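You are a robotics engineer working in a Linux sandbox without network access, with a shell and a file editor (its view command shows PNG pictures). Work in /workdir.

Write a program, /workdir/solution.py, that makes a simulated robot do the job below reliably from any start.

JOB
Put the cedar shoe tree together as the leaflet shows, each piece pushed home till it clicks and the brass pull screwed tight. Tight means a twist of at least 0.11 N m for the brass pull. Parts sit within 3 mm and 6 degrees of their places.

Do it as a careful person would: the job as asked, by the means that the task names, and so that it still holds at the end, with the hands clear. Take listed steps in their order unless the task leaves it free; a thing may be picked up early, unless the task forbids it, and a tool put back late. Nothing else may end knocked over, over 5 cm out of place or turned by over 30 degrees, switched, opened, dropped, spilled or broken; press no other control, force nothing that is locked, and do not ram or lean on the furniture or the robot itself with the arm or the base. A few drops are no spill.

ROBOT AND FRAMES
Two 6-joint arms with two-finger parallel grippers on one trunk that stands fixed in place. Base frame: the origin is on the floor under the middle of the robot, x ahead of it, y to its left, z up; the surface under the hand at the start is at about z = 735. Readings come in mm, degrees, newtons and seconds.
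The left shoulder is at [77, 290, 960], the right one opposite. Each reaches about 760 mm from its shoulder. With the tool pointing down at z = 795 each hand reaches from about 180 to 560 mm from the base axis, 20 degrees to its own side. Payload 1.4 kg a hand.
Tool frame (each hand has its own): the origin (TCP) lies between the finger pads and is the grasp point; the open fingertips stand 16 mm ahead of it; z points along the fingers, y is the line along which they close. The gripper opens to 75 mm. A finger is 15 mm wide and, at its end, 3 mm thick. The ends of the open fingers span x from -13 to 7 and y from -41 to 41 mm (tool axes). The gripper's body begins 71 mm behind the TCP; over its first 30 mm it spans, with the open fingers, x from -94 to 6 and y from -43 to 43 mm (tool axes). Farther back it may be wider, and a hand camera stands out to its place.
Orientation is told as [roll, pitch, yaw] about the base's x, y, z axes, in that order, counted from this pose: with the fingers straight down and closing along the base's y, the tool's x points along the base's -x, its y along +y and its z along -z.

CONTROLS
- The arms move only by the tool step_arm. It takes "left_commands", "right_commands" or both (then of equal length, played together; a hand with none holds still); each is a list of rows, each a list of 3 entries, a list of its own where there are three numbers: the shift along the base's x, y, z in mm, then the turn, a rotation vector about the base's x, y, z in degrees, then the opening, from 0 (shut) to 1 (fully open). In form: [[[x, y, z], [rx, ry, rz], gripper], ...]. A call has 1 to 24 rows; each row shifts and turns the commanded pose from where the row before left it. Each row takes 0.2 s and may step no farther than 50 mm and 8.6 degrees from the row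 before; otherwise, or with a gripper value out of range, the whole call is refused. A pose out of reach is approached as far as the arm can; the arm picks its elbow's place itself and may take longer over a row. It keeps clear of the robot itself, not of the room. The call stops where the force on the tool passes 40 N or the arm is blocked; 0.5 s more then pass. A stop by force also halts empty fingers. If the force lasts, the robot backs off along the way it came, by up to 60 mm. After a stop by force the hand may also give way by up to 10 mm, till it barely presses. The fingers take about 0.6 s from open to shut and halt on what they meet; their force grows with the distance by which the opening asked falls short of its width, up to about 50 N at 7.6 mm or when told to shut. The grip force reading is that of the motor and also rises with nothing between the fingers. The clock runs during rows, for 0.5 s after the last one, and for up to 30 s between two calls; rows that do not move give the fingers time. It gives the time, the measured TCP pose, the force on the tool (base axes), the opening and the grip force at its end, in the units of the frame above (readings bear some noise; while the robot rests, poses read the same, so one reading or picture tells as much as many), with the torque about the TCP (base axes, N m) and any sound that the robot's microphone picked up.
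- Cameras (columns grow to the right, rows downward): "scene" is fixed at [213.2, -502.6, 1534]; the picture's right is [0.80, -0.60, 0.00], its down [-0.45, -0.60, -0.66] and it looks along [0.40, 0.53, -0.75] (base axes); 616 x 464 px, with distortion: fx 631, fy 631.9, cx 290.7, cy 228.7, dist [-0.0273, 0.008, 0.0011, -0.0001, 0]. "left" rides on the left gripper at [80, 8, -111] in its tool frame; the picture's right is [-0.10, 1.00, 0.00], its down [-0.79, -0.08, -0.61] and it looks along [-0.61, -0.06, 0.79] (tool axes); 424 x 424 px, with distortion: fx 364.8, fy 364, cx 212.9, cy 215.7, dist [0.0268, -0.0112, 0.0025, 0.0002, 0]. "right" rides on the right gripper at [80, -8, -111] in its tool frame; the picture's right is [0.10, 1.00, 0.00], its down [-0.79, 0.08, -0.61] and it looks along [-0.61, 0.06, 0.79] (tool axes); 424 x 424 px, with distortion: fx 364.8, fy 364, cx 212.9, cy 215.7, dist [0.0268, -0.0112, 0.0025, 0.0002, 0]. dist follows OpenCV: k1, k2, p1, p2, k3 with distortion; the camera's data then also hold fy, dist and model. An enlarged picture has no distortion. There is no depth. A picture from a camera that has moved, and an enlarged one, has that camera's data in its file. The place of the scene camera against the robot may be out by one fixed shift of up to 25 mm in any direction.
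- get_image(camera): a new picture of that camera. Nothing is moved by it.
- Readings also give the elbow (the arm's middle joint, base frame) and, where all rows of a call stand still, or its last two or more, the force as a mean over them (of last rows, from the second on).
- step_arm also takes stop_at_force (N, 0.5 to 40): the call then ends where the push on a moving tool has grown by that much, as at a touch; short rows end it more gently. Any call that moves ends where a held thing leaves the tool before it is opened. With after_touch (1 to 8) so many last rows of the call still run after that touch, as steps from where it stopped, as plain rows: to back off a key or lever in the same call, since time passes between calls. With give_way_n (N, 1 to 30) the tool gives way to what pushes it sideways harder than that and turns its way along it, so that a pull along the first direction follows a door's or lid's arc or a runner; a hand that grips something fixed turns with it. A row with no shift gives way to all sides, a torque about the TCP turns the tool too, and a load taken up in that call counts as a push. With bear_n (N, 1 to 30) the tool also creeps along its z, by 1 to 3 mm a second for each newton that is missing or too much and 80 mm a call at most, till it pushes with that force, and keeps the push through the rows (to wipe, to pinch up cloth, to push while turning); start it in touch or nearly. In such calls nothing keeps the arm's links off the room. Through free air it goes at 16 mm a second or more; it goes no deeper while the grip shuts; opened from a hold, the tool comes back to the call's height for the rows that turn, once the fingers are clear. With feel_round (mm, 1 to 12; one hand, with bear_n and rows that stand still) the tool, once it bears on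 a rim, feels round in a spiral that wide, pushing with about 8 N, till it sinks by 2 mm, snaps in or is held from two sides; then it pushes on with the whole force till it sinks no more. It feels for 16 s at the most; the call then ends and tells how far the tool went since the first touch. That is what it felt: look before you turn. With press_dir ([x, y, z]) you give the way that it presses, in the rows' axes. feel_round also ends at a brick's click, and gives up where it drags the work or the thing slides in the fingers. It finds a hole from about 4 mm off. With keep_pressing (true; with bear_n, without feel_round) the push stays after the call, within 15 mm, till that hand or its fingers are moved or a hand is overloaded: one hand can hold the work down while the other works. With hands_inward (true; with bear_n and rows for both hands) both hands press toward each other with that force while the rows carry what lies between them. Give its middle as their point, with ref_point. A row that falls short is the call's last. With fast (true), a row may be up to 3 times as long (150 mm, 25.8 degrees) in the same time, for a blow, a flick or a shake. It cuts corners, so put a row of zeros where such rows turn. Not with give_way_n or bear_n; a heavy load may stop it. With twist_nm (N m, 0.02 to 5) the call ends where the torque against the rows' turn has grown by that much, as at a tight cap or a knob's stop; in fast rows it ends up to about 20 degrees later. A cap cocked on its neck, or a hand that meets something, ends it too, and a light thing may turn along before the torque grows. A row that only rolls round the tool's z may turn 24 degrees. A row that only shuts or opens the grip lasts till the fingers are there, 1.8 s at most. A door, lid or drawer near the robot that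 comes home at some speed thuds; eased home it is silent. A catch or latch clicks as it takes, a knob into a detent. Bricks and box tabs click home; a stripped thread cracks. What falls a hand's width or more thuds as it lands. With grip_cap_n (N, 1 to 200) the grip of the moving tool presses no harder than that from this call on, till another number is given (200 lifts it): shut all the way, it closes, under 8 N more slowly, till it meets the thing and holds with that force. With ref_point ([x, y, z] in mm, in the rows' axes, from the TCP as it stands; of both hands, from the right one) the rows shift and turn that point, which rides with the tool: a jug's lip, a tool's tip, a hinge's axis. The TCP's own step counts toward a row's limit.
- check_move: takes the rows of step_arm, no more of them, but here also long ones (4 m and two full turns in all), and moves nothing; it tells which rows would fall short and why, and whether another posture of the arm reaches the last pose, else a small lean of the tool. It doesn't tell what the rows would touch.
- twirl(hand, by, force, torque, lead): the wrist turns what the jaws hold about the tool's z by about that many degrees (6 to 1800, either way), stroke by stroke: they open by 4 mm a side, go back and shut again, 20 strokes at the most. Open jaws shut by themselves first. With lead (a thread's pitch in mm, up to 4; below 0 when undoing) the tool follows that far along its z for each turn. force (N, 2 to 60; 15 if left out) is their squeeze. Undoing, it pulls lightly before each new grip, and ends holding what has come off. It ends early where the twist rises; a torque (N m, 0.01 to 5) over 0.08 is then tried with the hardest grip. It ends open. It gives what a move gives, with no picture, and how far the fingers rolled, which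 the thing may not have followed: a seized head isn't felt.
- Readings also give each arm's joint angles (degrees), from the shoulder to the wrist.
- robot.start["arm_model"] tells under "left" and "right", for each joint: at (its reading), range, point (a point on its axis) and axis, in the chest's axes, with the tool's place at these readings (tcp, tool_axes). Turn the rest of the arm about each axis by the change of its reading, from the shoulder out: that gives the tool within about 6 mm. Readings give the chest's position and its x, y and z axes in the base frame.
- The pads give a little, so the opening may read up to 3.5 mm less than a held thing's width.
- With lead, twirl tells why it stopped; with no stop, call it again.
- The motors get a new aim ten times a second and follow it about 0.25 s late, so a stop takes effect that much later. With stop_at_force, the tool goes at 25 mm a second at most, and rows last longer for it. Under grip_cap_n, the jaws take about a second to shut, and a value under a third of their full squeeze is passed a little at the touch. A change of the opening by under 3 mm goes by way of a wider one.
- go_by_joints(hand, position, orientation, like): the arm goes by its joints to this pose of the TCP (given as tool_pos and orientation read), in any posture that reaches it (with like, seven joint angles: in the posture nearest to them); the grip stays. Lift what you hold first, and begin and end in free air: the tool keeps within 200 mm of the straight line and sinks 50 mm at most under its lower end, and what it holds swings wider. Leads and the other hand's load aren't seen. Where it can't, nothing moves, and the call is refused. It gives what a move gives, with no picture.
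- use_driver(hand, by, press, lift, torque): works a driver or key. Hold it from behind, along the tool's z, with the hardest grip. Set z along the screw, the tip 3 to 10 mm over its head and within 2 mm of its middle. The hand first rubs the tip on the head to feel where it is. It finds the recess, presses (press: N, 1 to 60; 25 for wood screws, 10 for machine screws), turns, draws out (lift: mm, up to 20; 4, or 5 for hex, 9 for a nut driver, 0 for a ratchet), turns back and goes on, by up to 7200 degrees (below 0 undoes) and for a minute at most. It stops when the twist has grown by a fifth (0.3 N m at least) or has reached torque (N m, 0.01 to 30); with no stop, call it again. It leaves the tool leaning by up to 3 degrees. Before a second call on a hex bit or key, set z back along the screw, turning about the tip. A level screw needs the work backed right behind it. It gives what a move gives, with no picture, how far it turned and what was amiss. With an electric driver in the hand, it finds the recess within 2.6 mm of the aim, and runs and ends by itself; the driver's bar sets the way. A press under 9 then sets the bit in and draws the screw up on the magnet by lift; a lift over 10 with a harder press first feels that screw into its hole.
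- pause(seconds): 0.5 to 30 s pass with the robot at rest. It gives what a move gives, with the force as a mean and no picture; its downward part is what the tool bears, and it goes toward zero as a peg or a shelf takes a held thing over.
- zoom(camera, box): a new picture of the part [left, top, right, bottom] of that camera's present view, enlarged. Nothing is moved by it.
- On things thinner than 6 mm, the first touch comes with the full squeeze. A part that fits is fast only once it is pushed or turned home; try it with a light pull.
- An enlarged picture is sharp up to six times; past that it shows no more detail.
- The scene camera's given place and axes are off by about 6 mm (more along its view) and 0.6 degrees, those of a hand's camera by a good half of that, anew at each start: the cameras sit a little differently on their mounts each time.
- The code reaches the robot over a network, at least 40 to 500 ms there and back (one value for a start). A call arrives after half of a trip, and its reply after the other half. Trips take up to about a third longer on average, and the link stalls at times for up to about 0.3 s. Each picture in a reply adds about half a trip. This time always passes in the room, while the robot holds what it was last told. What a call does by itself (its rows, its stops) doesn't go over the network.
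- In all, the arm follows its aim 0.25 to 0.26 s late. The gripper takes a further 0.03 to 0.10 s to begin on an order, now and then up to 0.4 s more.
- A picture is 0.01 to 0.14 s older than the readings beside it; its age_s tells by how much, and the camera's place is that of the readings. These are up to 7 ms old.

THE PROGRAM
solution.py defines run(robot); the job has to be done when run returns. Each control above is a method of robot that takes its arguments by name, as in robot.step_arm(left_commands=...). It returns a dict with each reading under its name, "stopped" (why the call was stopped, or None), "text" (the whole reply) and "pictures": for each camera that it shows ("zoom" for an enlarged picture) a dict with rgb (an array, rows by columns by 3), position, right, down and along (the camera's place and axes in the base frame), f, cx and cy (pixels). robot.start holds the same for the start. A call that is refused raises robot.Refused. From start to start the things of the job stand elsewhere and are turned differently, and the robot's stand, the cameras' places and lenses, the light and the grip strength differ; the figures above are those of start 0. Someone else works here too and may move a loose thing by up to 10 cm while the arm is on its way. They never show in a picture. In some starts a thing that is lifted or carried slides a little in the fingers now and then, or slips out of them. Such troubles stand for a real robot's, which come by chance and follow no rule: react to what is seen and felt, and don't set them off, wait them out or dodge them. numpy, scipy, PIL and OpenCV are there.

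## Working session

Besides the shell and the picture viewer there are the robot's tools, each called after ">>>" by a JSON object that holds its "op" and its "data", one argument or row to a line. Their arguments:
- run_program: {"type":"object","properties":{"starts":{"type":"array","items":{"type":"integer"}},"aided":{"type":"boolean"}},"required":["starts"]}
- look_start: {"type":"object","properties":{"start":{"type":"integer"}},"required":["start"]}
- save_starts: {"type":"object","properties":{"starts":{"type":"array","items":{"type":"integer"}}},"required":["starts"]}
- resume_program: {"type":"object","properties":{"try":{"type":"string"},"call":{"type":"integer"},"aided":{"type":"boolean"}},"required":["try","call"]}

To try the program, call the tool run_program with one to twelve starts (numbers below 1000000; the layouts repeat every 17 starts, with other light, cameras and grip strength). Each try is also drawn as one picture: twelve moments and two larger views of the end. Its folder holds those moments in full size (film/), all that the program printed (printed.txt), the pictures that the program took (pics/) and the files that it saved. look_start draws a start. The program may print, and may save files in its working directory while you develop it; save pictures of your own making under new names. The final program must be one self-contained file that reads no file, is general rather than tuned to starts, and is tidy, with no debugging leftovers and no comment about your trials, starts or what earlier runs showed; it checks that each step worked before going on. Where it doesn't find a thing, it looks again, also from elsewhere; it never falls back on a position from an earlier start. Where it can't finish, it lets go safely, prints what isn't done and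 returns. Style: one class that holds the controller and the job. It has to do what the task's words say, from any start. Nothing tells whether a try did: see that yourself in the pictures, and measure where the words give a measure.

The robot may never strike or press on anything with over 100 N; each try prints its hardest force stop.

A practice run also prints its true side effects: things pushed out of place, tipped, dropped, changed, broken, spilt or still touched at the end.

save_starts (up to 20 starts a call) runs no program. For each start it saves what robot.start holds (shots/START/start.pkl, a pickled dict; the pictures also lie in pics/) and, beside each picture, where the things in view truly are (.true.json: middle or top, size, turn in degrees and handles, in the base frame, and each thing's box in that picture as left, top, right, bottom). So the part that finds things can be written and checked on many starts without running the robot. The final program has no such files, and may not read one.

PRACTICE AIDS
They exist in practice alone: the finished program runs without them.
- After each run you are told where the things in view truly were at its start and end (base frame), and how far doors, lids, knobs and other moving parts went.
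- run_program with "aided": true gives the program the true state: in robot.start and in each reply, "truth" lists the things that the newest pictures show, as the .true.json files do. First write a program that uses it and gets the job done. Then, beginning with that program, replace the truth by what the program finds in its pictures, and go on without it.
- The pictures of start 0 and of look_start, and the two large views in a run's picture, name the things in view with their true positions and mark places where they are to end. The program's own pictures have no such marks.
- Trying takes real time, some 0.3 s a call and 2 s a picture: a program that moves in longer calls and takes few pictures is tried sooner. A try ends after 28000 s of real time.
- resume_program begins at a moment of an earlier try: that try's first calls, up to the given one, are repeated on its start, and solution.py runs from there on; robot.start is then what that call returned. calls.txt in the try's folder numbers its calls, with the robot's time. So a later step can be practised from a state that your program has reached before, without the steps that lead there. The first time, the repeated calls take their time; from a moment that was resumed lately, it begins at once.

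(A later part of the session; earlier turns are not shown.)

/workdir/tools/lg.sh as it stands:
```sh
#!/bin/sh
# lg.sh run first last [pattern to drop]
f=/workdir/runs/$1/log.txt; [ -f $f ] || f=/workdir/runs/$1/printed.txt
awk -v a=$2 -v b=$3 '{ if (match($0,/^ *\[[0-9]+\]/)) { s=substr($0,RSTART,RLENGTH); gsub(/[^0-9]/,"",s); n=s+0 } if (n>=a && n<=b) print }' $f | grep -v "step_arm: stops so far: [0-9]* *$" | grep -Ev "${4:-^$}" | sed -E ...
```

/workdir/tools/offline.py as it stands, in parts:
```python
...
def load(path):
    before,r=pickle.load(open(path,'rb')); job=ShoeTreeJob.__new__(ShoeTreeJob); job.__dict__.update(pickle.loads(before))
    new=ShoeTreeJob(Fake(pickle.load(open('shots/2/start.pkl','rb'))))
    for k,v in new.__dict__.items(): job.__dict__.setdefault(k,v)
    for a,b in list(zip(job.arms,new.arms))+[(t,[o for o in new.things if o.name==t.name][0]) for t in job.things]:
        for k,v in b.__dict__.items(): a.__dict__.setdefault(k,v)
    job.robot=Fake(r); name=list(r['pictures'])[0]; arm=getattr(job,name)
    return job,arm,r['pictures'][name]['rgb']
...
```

```bash
cd /workdir; W=150 tools/lg.sh 030_start52 238 420 "track .* toe"; python - <<'E'
import pickle,numpy as np
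L=pickle.load(open('runs/030_start52/log.pkl','rb')); last=None
for i in range(238,440):
    n,k,r=L[i-1]
    tr=[(t['centre'],t.get('yaw'),t.get('tilt')) for t in r.get('truth') or [] if 'pull' in t['name']]
    if tr and tr!=last: print(i,n,r.get('t'),tr); last=tr
E
```

```text
[238] track right brass pull: True q=[1.0] shown=1.00 n=70 [-1.2 1.7 2.6 0.1 -0.3 0.2] 
[238] PICK left brass pull
[239] move right to [283.6 -390. 940.9] miss [0.3 0.1 1.4 -0.2 -0.1 -0.3]
[241] move left to [472.4 45.8 854.] miss [0.1 -1.2 1.8 -0.2 -0.5 -0.2]
[242] track left brass pull: True q=[1.0] shown=1.00 n=64 [-0.2 -4.1 2.8 -0.2 -0.3 -0.4] 
[243] move left to [472.4 20.3 804.] miss [-1.2 1.4 -2. 0.2 0.2 0.]
[244] track left brass pull: True q=[1.0] shown=1.00 n=67 [2. 0.3 0.9 -0.2 -0. -0.1] 
[245] move left to [472.9 20. 799.] miss [-0.1 1.2 -0.6 0.1 0.2 0.1]
[246] move left to [472.9 20. 759.] miss [-1. -0. 1.2 0.2 0.4 0.]
[247] move left to [472.9 20. 759.] miss [-0.2 1.3 -1.6 0.2 0.2 0.1]
[248] move left to [472.9 20. 759.] miss [1.1 -3.2 2.9 -0.4 -0.4 -0.2]
[249] gap left 0 -> 23.5 force 33.3
[250] track left brass pull held: True q=[1.0] shown=0.68 n=47 [1.1 0.1 0.7 -0. -0. -0.] 
[250] IKMISS 3.1 [-1. 8.2 126.6 44.8 90.4 49.]
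 [251] step_arm: stopped in row 9 (left hand): the held thing left the tool
Trouble with the brass pull: the brass pull has slipped out of the fingers.
[251] RECOVER
[252] move left to [283.6 390. 940.9] miss [-1.3 2.8 -2.2 -0.3 0.5 -0.4]
[253] move left to [303.5 126.5 992.] miss [0.7 -1. -2.4 -0.1 0.3 0.3]
[255] move left to [283.6 390. 940.9] miss [-0.1 0.5 -1.8 0.1 -0.1 -0.1]
[256] move right to [342.1 -221.4 984.9] miss [-0.5 -0.7 0.1 0.1 0.7 -0.3]
[257] detect right toe block: False 
[258] move left to [318.3 157.9 986.8] miss [-1.2 -0.1 -0.6 -0. 0.4 0.1]
[260] move left to [283.6 390. 940.9] miss [1.1 0.5 0.3 -0. -0.1 -0.]
[261] move right to [342.4 -367.3 982.] miss [0. -1.3 0.5 -0.2 -0.2 -0.2]
[262] detect right toe block: False 
[263] move right to [340.1 -168. 1009.] miss [0.6 -0.2 -1.2 -0.1 -0. 0.3]
[264] detect right toe block: False 
[265] move right to [370. -294.9 1009.6] miss [1. 0.3 0.3 0.1 -0.1 -0.3]
[266] detect right toe block: False 
[267] move left to [352.4 213.9 1000.3] miss [-0.4 0.5 -0.2 0. 0.2 -0.1]
[268] detect left toe block: False 
[269] move right to [288. -138.2 971.8] miss [0.3 0. 0.7 0.1 0. 0.1]
[271] move right to [283.6 -390. 940.9] miss [-0.9 0. 0.3 -0. -0.2 0.]
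[272] move left to [279.3 124.5 972.5] miss [-0.3 -1.2 0.2 -0.2 0.1 0.2]
[274] move left to [283.6 390. 940.9] miss [-0.8 0.5 -0.3 0.2 0.2 -0.]
[275] move right to [314.5 -300. 954.4] miss [0.5 1. 0.3 0.3 -0.1 0.3]
[276] detect right toe block: False 
[277] move left to [341.1 271.1 974.1] miss [0.2 -0.1 0.5 -0. -0.1 0.1]
[279] move left to [280.9 261.6 948.] miss [-0.5 -1.2 0.4 -0.4 0.1 -0.1]
[281] move left to [241.7 118.3 955.6] miss [0.3 0.3 -0.6 0.1 0. 0.]
[282] detect left brass pull: True (array([430.3, 3.9, 742.4]), 140) 
[282] PICK right brass pull
[283] move left to [283.6 390. 940.9] miss [0.3 1. 0.2 0.4 -0.1 -0.1]
[284] move right to [348.1 72.6 807.4] miss [-0.2 -1.7 0.6 -0.8 0.1 -0.1]
[285] track right brass pull: False q=[0.39, 0.47] shown=1.00 n=60 
[285] detect right brass pull: False 
[286] move right to [283.6 -390. 940.9] miss [0.3 -0.7 -1.7 -0.3 -0.2 0.1]
[287] move left to [290.4 116.9 986.2] miss [-1. 0.1 0.3 0.2 0. 0.3]
[288] detect left brass pull: True (array([429.8, 2.7, 742.4]), 140) 
[289] move left to [283.6 390. 940.9] miss [0.6 1.8 -0.7 0.3 -0.1 0.]
Trouble with the brass pull: the brass pull is out of reach.
[289] RECOVER
[290] move left to [289.9 116.2 986.2] miss [-1.7 0.9 -0.4 0.2 0.4 0.1]
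[291] detect left brass pull: True (array([428.9, 2.1, 742.4]), 140) 
[291] PICK right brass pull
[292] move left to [283.6 390. 940.9] miss [1.7 1.2 0.3 0.3 -0.1 -0.]
[293] move right to [384.4 46.1 843.8] miss [0.2 0.6 0.4 -0.1 -0.2 0.3]
[294] track right brass pull: True q=[0.8, 0.77] shown=1.00 n=67 [-1.8 -1.5 3.7 1.3 0.1 -0.4] 
[295] move right to [408.3 23.4 799.] miss [-0.9 -0.3 -0.6 -0.4 0.1 -0.2]
[296] track right brass pull: True q=[0.67, 0.71] shown=1.00 n=72 [-0.5 0.4 -0.7 0.3 -0. -0.] 
[297] move right to [408.7 22.7 794.] miss [0.1 -0.7 -1.4 -0.4 -0.1 -0.]
[298] move right to [413. 17.1 754.7] miss [0. -0.4 0.6 -0.3 0. -0.1]
[299] gap right 0 -> 23.7 force 33.9
[300] track right brass pull held: None q=[0.6, 0.49] shown=0.79 n=57 
[300] detect right brass pull: True (array([428.5, -0. , 742.4]), 141) 
[300] PUT brass pull [400. -140. 742.4] 140
[301] move right to [382.8 -124.9 800.5] miss [-1.4 -1.2 -2.4 -0.4 0.1 -0.]
[302] track right brass pull held: False q=[0.27, 0.48] shown=0.72 n=51 
[302] detect right brass pull: True (array([397.5, -139.9, 785.8]), 141) 
[303] move right to [383.5 -125.6 763.5] miss [-0.9 1.2 -0.2 0.5 0.1 -0.1]
[304] track right brass pull held: None q=[0.58, 0.62] shown=0.71 n=48 
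[304] detect right brass pull: True (array([399.2, -138.5, 750.6]), 139) 
[305] move right to [382.9 -125.2 751.7] miss [-1.4 -0. 0.2 -0.1 0.2 0.]
[306] gap right 39.7 -> 39.6 force 0.2
[307] move right to [369.2 -113.6 809.3] miss [0.6 1.5 0.9 0.4 -0.2 0.2]
[308] move right to [343.8 -90.4 836.7] miss [0.5 0.6 0.1 -0. 0.1 0.1]
[309] track right brass pull: True q=[0.74, 0.73] shown=1.00 n=64 [0.3 -0.1 -0.2 2.2 0. -0.] 
[309] PICK right brass pull
[310] move right to [319.3 -67.8 807.3] miss [-0.1 -1.1 -0.2 -0. 0.3 -0.3]
[311] track right brass pull: None q=[0.54, 0.56] shown=1.00 n=61 
[311] detect right brass pull: False 
[312] move right to [303.4 -168.9 969.2] miss [0.6 -0.6 -0.2 0.3 -0.7 -0.1]
[314] move right to [342.1 -221.4 984.9] miss [0.5 -0.3 0. 0.1 -0.2 -0.1]
[316] move left to [318.3 157.9 986.8] miss [-2.3 -0.2 -0.1 -0. 0.1 -0.]
[318] move left to [283.6 390. 940.9] miss [1. 1.8 0.3 0.1 -0.1 -0.2]
[319] move right to [342.4 -367.3 982.] miss [-0.9 1.2 -0.7 0.1 0.1 -0.2]
[321] move right to [340.1 -168. 1009.] miss [-0.2 0.1 -0.9 0.2 0.2 0.1]
[323] move right to [370. -294.9 1009.6] miss [1.2 -0.6 -0. 0.1 -0.3 -0.3]
[325] move left to [352.4 213.9 1000.3] miss [-0.2 -1.6 0.8 -0.2 0.1 0.1]
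[327] move right to [288. -138.2 971.8] miss [0.1 0. 0.1 0.3 0. 0.2]
[329] move right to [283.6 -390. 940.9] miss [1.3 0.4 -0.3 0.1 0. 0.2]
[330] move left to [279.3 124.5 972.5] miss [-0.8 -0.3 -0. -0.3 -0.1 0.1]
[332] move left to [283.6 390. 940.9] miss [-0.5 1.3 -0.9 0.1 0.2 -0.1]
[333] move right to [314.5 -300. 954.4] miss [-0.4 1.3 -0.1 0.3 -0.1 0.4]
[335] move left to [341.1 271.1 974.1] miss [0.1 -0.8 -0.3 -0.2 -0.1 0.]
[337] move left to [280.9 261.6 948.] miss [-0.7 -0.7 0.3 -0.1 0.1 0.1]
[339] move left to [241.7 118.3 955.6] miss [-0.2 0.8 0.3 0.2 0.2 -0.1]
[341] move left to [283.6 390. 940.9] miss [-1.2 1.4 -0.3 0.1 0.4 -0.1]
[342] move right to [244.3 -124.5 954.4] miss [0.4 -0.5 1. -0.1 -0. 0.2]
Trouble with the brass pull: the brass pull is not to be found.
[343] RECOVER
[344] move right to [283.6 -390. 940.9] miss [-0.4 0. -0.6 -0. 0. -0.1]
[345] move right to [303.4 -168.9 969.2] miss [0.5 -0.6 -0.3 0.1 -0. -0.1]
[347] move right to [342.1 -221.4 984.9] miss [-1.4 0.3 -0.6 -0.2 0.3 -0.4]
[348] detect right toe block: False 
[349] move left to [318.3 157.9 986.8] miss [-0.4 -1.1 0.6 -0.2 -0.1 0.3]
[351] move left to [283.6 390. 940.9] miss [-1.3 0.7 -0.3 0.1 0.2 0.2]
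[352] move right to [342.4 -367.3 982.] miss [-0.4 -0.2 0.3 -0.3 -0.1 -0.2]
[353] detect right toe block: False 
[354] move right to [340.1 -168. 1009.] miss [1.4 1. -0.2 0. -0.1 0.3]
[355] detect right toe block: False 
[356] move right to [370. -294.9 1009.6] miss [0.8 0.3 -0. -0.1 -0. -0.3]
[357] detect right toe block: False 
[358] move left to [352.4 213.9 1000.3] miss [0.9 -1.7 1. -0. -0.1 -0.1]
[359] detect left toe block: False 
[360] move left to [283.6 390. 940.9] miss [-1.5 1.5 -0.9 0. 0.3 -0.3]
[361] move right to [288. -138.2 971.8] miss [-0.1 -0.9 2. 0.3 -0. -0.1]
[363] move right to [283.6 -390. 940.9] miss [-0.9 0.2 -0.4 0.1 0.1 0.1]
[364] move left to [279.3 124.5 972.5] miss [-1.4 -2. -0.6 -0.2 0.1 0.2]
[366] move left to [283.6 390. 940.9] miss [0.3 0.7 0.3 0.1 0.2 -0.2]
[367] move right to [314.5 -300. 954.4] miss [0.6 1.8 0.4 0.2 -0.1 0.1]
[368] detect right toe block: False 
[368] detect right brass pull: True (array([396.3, -120.5, 742.4]), -140) 
[368] PICK right brass pull
[369] move right to [358.2 -170.8 843.6] miss [-0.2 -1.1 -0.7 0.1 0.2 -0.]
[370] track right brass pull: True q=[0.72, 0.69] shown=1.00 n=64 [-6. 4.9 -3.9 1. 0.6 0.7] 
[371] move right to [378.8 -144. 798.8] miss [0.2 -0.6 -0.2 0.1 0.3 0.3]
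[372] track right brass pull: True q=[0.69, 0.69] shown=1.00 n=72 [-1.4 1.6 0.5 0.6 0.4 0.1] 
[373] move right to [378.4 -143.5 793.9] miss [-1.1 -1.7 -1.5 0.2 0.1 -0.3]
[374] move right to [382.2 -137.4 754.6] miss [0.6 0.5 1.1 0.1 -0.3 0.]
[375] move right to [382.2 -137.4 754.6] miss [1.1 -0.3 0.6 -0.1 -0.1 -0.2]
[376] move right to [382.2 -137.4 754.6] miss [0.3 1. 0.7 -0. -0.2 0.2]
[377] gap right 0 -> 23.7 force 31.8
[378] track right brass pull held: None q=[0.54, 0.51] shown=0.69 n=49 
[378] detect right brass pull: True (array([396.5, -119.8, 741.1]), -138) 
[378] PUT brass pull [408. -140. 742.4] -140
[379] move right to [389.3 -155.6 766.2] miss [-1.1 -1.9 -1.5 0.1 0.4 0.]
[380] track right brass pull held: True q=[0.64, 0.63] shown=0.65 n=45 [0.2 0.1 0.4 0. -0.5 0.] 
[381] move right to [389.5 -155.3 764.1] miss [-1.1 0.4 -0.3 -0. 0.1 0.]
[382] track right brass pull held: True q=[0.64, 0.63] shown=0.68 n=47 [0.1 0. -0. -0. -0. 0.] 
[383] move right to [389.5 -155.3 752.2] miss [-1. -1.2 0.6 -0.1 0.2 -0.1]
[384] gap right 39.7 -> 39.6 force 0.1
[385] move right to [378.1 -165.5 810.8] miss [1.8 0.3 0.6 -0. -0.3 -0.]
[386] move right to [355.2 -185.8 839.9] miss [0.6 0.1 0.5 -0.2 -0.3 -0.2]
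[387] track right brass pull: True q=[0.74, 0.72] shown=1.00 n=65 [1. 1.1 1.9 2.4 -0. -0.] 
[387] PICK right brass pull
[388] move right to [356.6 -179.5 843.9] miss [0.1 0.5 0.5 0.1 0.1 0.3]
[389] track right brass pull: True q=[0.87, 0.83] shown=1.00 n=66 [-0.9 -1. -0.1 0.5 0.3 -0.] 
[390] move right to [382.1 -159.4 799.] miss [-0.8 -0.8 -0.8 0.1 0.2 0.2]
[391] track right brass pull: True q=[0.66, 0.77] shown=1.00 n=72 [-1.2 1. -0.4 3.9 0.2 0.] 
[392] move right to [381.8 -157.1 794.] miss [-0.3 -0.1 -1. 0. 0.1 -0.2]
[393] move right to [388.3 -154.3 754.6] miss [1.3 0.6 1.2 0. -0.4 0.1]
[394] move right to [388.3 -154.3 754.6] miss [-1.1 -1. -0.4 -0.1 0.3 -0.1]
[395] move right to [388.3 -154.3 754.6] miss [1.4 0.9 0.6 -0.2 -0.3 0.1]
[396] gap right 0 -> 23.7 force 32.9
[397] track right brass pull held: None q=[0.56, 0.54] shown=0.76 n=55 
[397] detect right brass pull: True (array([407.9, -141.7, 743.1]), -139) 
[397] PUT brass pull [408. -140. 742.4] -140
[398] move right to [391.4 -153.3 766.7] miss [-0.1 -1.3 -1. -0.1 0.2 -0.]
[399] track right brass pull held: False q=[0.27, 0.53] shown=0.73 n=52 
[399] detect right brass pull: True (array([403.8, -143.4, 743.3]), -140) 
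[400] move right to [388.5 -155.7 765.6] miss [-2.6 -1.7 -2. -0.2 0.4 -0.2]
[401] track right brass pull held: True q=[0.82, 0.81] shown=0.74 n=48 [0.1 -0. -0.2 0. 0.1 0.] 
[402] move right to [388.4 -155.9 753.7] miss [-1.2 0.2 -0.9 -0.3 0.4 0.1]
[403] gap right 39.7 -> 39.6 force 0.1
[404] move right to [363. -175.2 802.9] miss [2.2 0.8 2.1 0.2 -0.5 0.1]
[405] move right to [333.4 -199.4 819.7] miss [1.4 0.9 1.4 -0.1 -0.3 -0.2]
[406] track right brass pull: True q=[0.7, 0.7] shown=1.00 n=63 [3.1 0.6 2.1 0.2 -0.4 -0.1] 
[406] PICK right brass pull
[407] move right to [358.9 -180.6 843.9] miss [-0.7 0.2 0.1 0. 0.3 0.4]
[408] track right brass pull: True q=[0.86, 0.82] shown=1.00 n=64 [-3.8 -0.3 -3.6 1.7 0.6 0.1] 
[409] move right to [383.8 -158. 799.] miss [-1.1 -0.1 -0.7 0.3 0.3 -0.1]
[410] track right brass pull: True q=[0.77, 0.78] shown=1.00 n=72 [-1.8 0. -0.1 0.3 0.4 0.1] 
[411] move right to [384.1 -157.6 794.1] miss [-1.8 0.1 -2.2 0. 0.3 -0.3]
[412] move right to [389.8 -153.6 754.7] miss [1.8 0.6 1.8 0.4 -0.4 0.1]
[413] move right to [389.8 -153.6 754.7] miss [-1.3 0.1 -0.2 -0.1 0.3 0.]
[414] move right to [389.8 -153.6 754.7] miss [0.9 -1.4 -0. -0. -0.1 -0.]
[415] gap right 0 -> 15.0 force 35.0
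[416] gap right 46 -> 46.0 force 0.0
[417] move right to [383.8 -160.4 817.1] miss [1.1 0.5 0.1 0.1 -0.1 -0.1]
[418] move right to [360. -178.7 846.9] miss [0.1 -0.3 0.7 -0.1 -0.1 -0.]
Trouble with the brass pull: the brass pull could not be gripped.
[418] RECOVER
[419] move right to [283.6 -390. 940.9] miss [-0.3 0. -0.2 0.1 0.2 0.1]
[419] PICK right brass pull
[420] move right to [357.5 -179. 843.9] miss [-0.8 0.2 0.5 0.1 -0.1 0.]
238 get_image None [([473.0, 9.0, 749.0], -106.0, 0)]
249 step_arm 436.2 [([477.0, 10.0, 750.0], -107.0, 0)]
251 step_arm 438.8 [([423.0, 1.0, 750.0], -57.0, 180)]
252 step_arm 444.3 [([423.0, 1.0, 749.0], -57.0, 180)]
299 step_arm 541.2 [([422.0, 1.0, 750.0], -57.0, 179)]
301 step_arm 545.6 [([388.0, -139.0, 795.0], -52.0, 180)]
303 step_arm 548.2 [([391.0, -139.0, 761.0], -53.0, 177)]
305 step_arm 551.1 [([390.0, -140.0, 750.0], -53.0, 174)]
306 step_arm 552.4 [([391.0, -141.0, 749.0], -53.0, 180)]
377 step_arm 686.7 [([391.0, -140.0, 750.0], -53.0, 180)]
379 step_arm 689.5 [([398.0, -160.0, 761.0], -60.0, 177)]
381 step_arm 691.1 [([399.0, -159.0, 761.0], -60.0, 177)]
383 step_arm 693.0 [([399.0, -160.0, 750.0], -60.0, 177)]
384 step_arm 694.3 [([400.0, -160.0, 749.0], -60.0, 180)]
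396 step_arm 711.9 [([400.0, -160.0, 750.0], -60.0, 180)]
398 step_arm 714.5 [([400.0, -160.0, 760.0], -54.0, 178)]
400 step_arm 718.2 [([397.0, -161.0, 764.0], -55.0, 157)]
402 step_arm 720.1 [([399.0, -160.0, 753.0], -55.0, 157)]
403 step_arm 721.4 [([405.0, -156.0, 749.0], -56.0, 180)]
415 step_arm 740.2 [([408.0, -156.0, 750.0], -55.0, 179)]
416 step_arm 741.4 [([408.0, -156.0, 749.0], -55.0, 180)]
428 step_arm 764.3 [([412.0, -154.0, 750.0], -41.0, 179)]
439 step_arm 784.4 [([414.0, -153.0, 750.0], -40.0, 179)]
```

```bash
cd /workdir; grep "track .* toe" runs/030_start52/log.txt | sed -n '/^\[25[4-9]\]/,/^\[282\]/p' | cut -c1-150; python - <<'E'
import sys; sys.path.insert(0,'tools')
import cv2,numpy as np
ims=[cv2.imread(f'runs/030_start52/o{n:03d}.jpg') for n in (254,257,262,268,282,285,294,296,300,311,313,315) if __import__('os').path.exists(f'runs/030_start52/o{n:03d}.jpg')]
while len(ims)%4: ims.append(ims[0]*0)
cv2.imwrite('scratch/a.png',np.vstack([np.hstack(ims[i:i+4]) for i in range(0,len(ims),4)]))
E
```

```text
[254] track left toe block: True q=[1.0] shown=0.09 n=51 [ 1.9 -0.7 -0.2 -0.1 -0.2  0.5] vs truth [-3.3  5.1  0. ] 
[257] track right toe block: None q=[0.0] shown=0.00 n=0  
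[259] track left toe block: True q=[1.0] shown=0.14 n=75 [-1.4 -0.3 -0.  -0.1  0.1 -0.2] vs truth [-3.3  5.2  0. ] 
[262] track right toe block: None q=[0.0] shown=0.00 n=0  
[264] track right toe block: None q=[0.0] shown=0.00 n=0  
[266] track right toe block: None q=[0.0] shown=0.00 n=0  
[268] track left toe block: None q=[0.0] shown=0.00 n=0  
[270] track right toe block: True q=[0.96] shown=0.52 n=123 [-3.5 -4.6 -0.6 -0.4  0.2  0.1] vs truth [-3.7  5.4  0. ] 
[273] track left toe block: True q=[1.0] shown=0.28 n=139 [ 2.   0.2 -0.5  0.1 -0.1 -0.4] vs truth [-3.8  5.5  0. ] 
[276] track right toe block: None q=[0.0] shown=0.00 n=0  
[278] track left toe block: True q=[0.77, 0.79] shown=0.25 n=108 [-4.3 -2.5  0.2 -0.1  0.1 -0.2] vs truth [-5.   6.1  0. ] 
[280] track left toe block: True q=[0.96] shown=0.93 n=324 [-2.9 -5.8  3.5 -0.8  0.5 -0. ] vs truth [-4.9  6.   0. ] 
[282] track left toe block: True q=[0.98] shown=0.64 n=280 [ 6.  -0.4  1.7  0.3 -0.3  0.1] vs truth [-7.9  7.3  0. ] 
```

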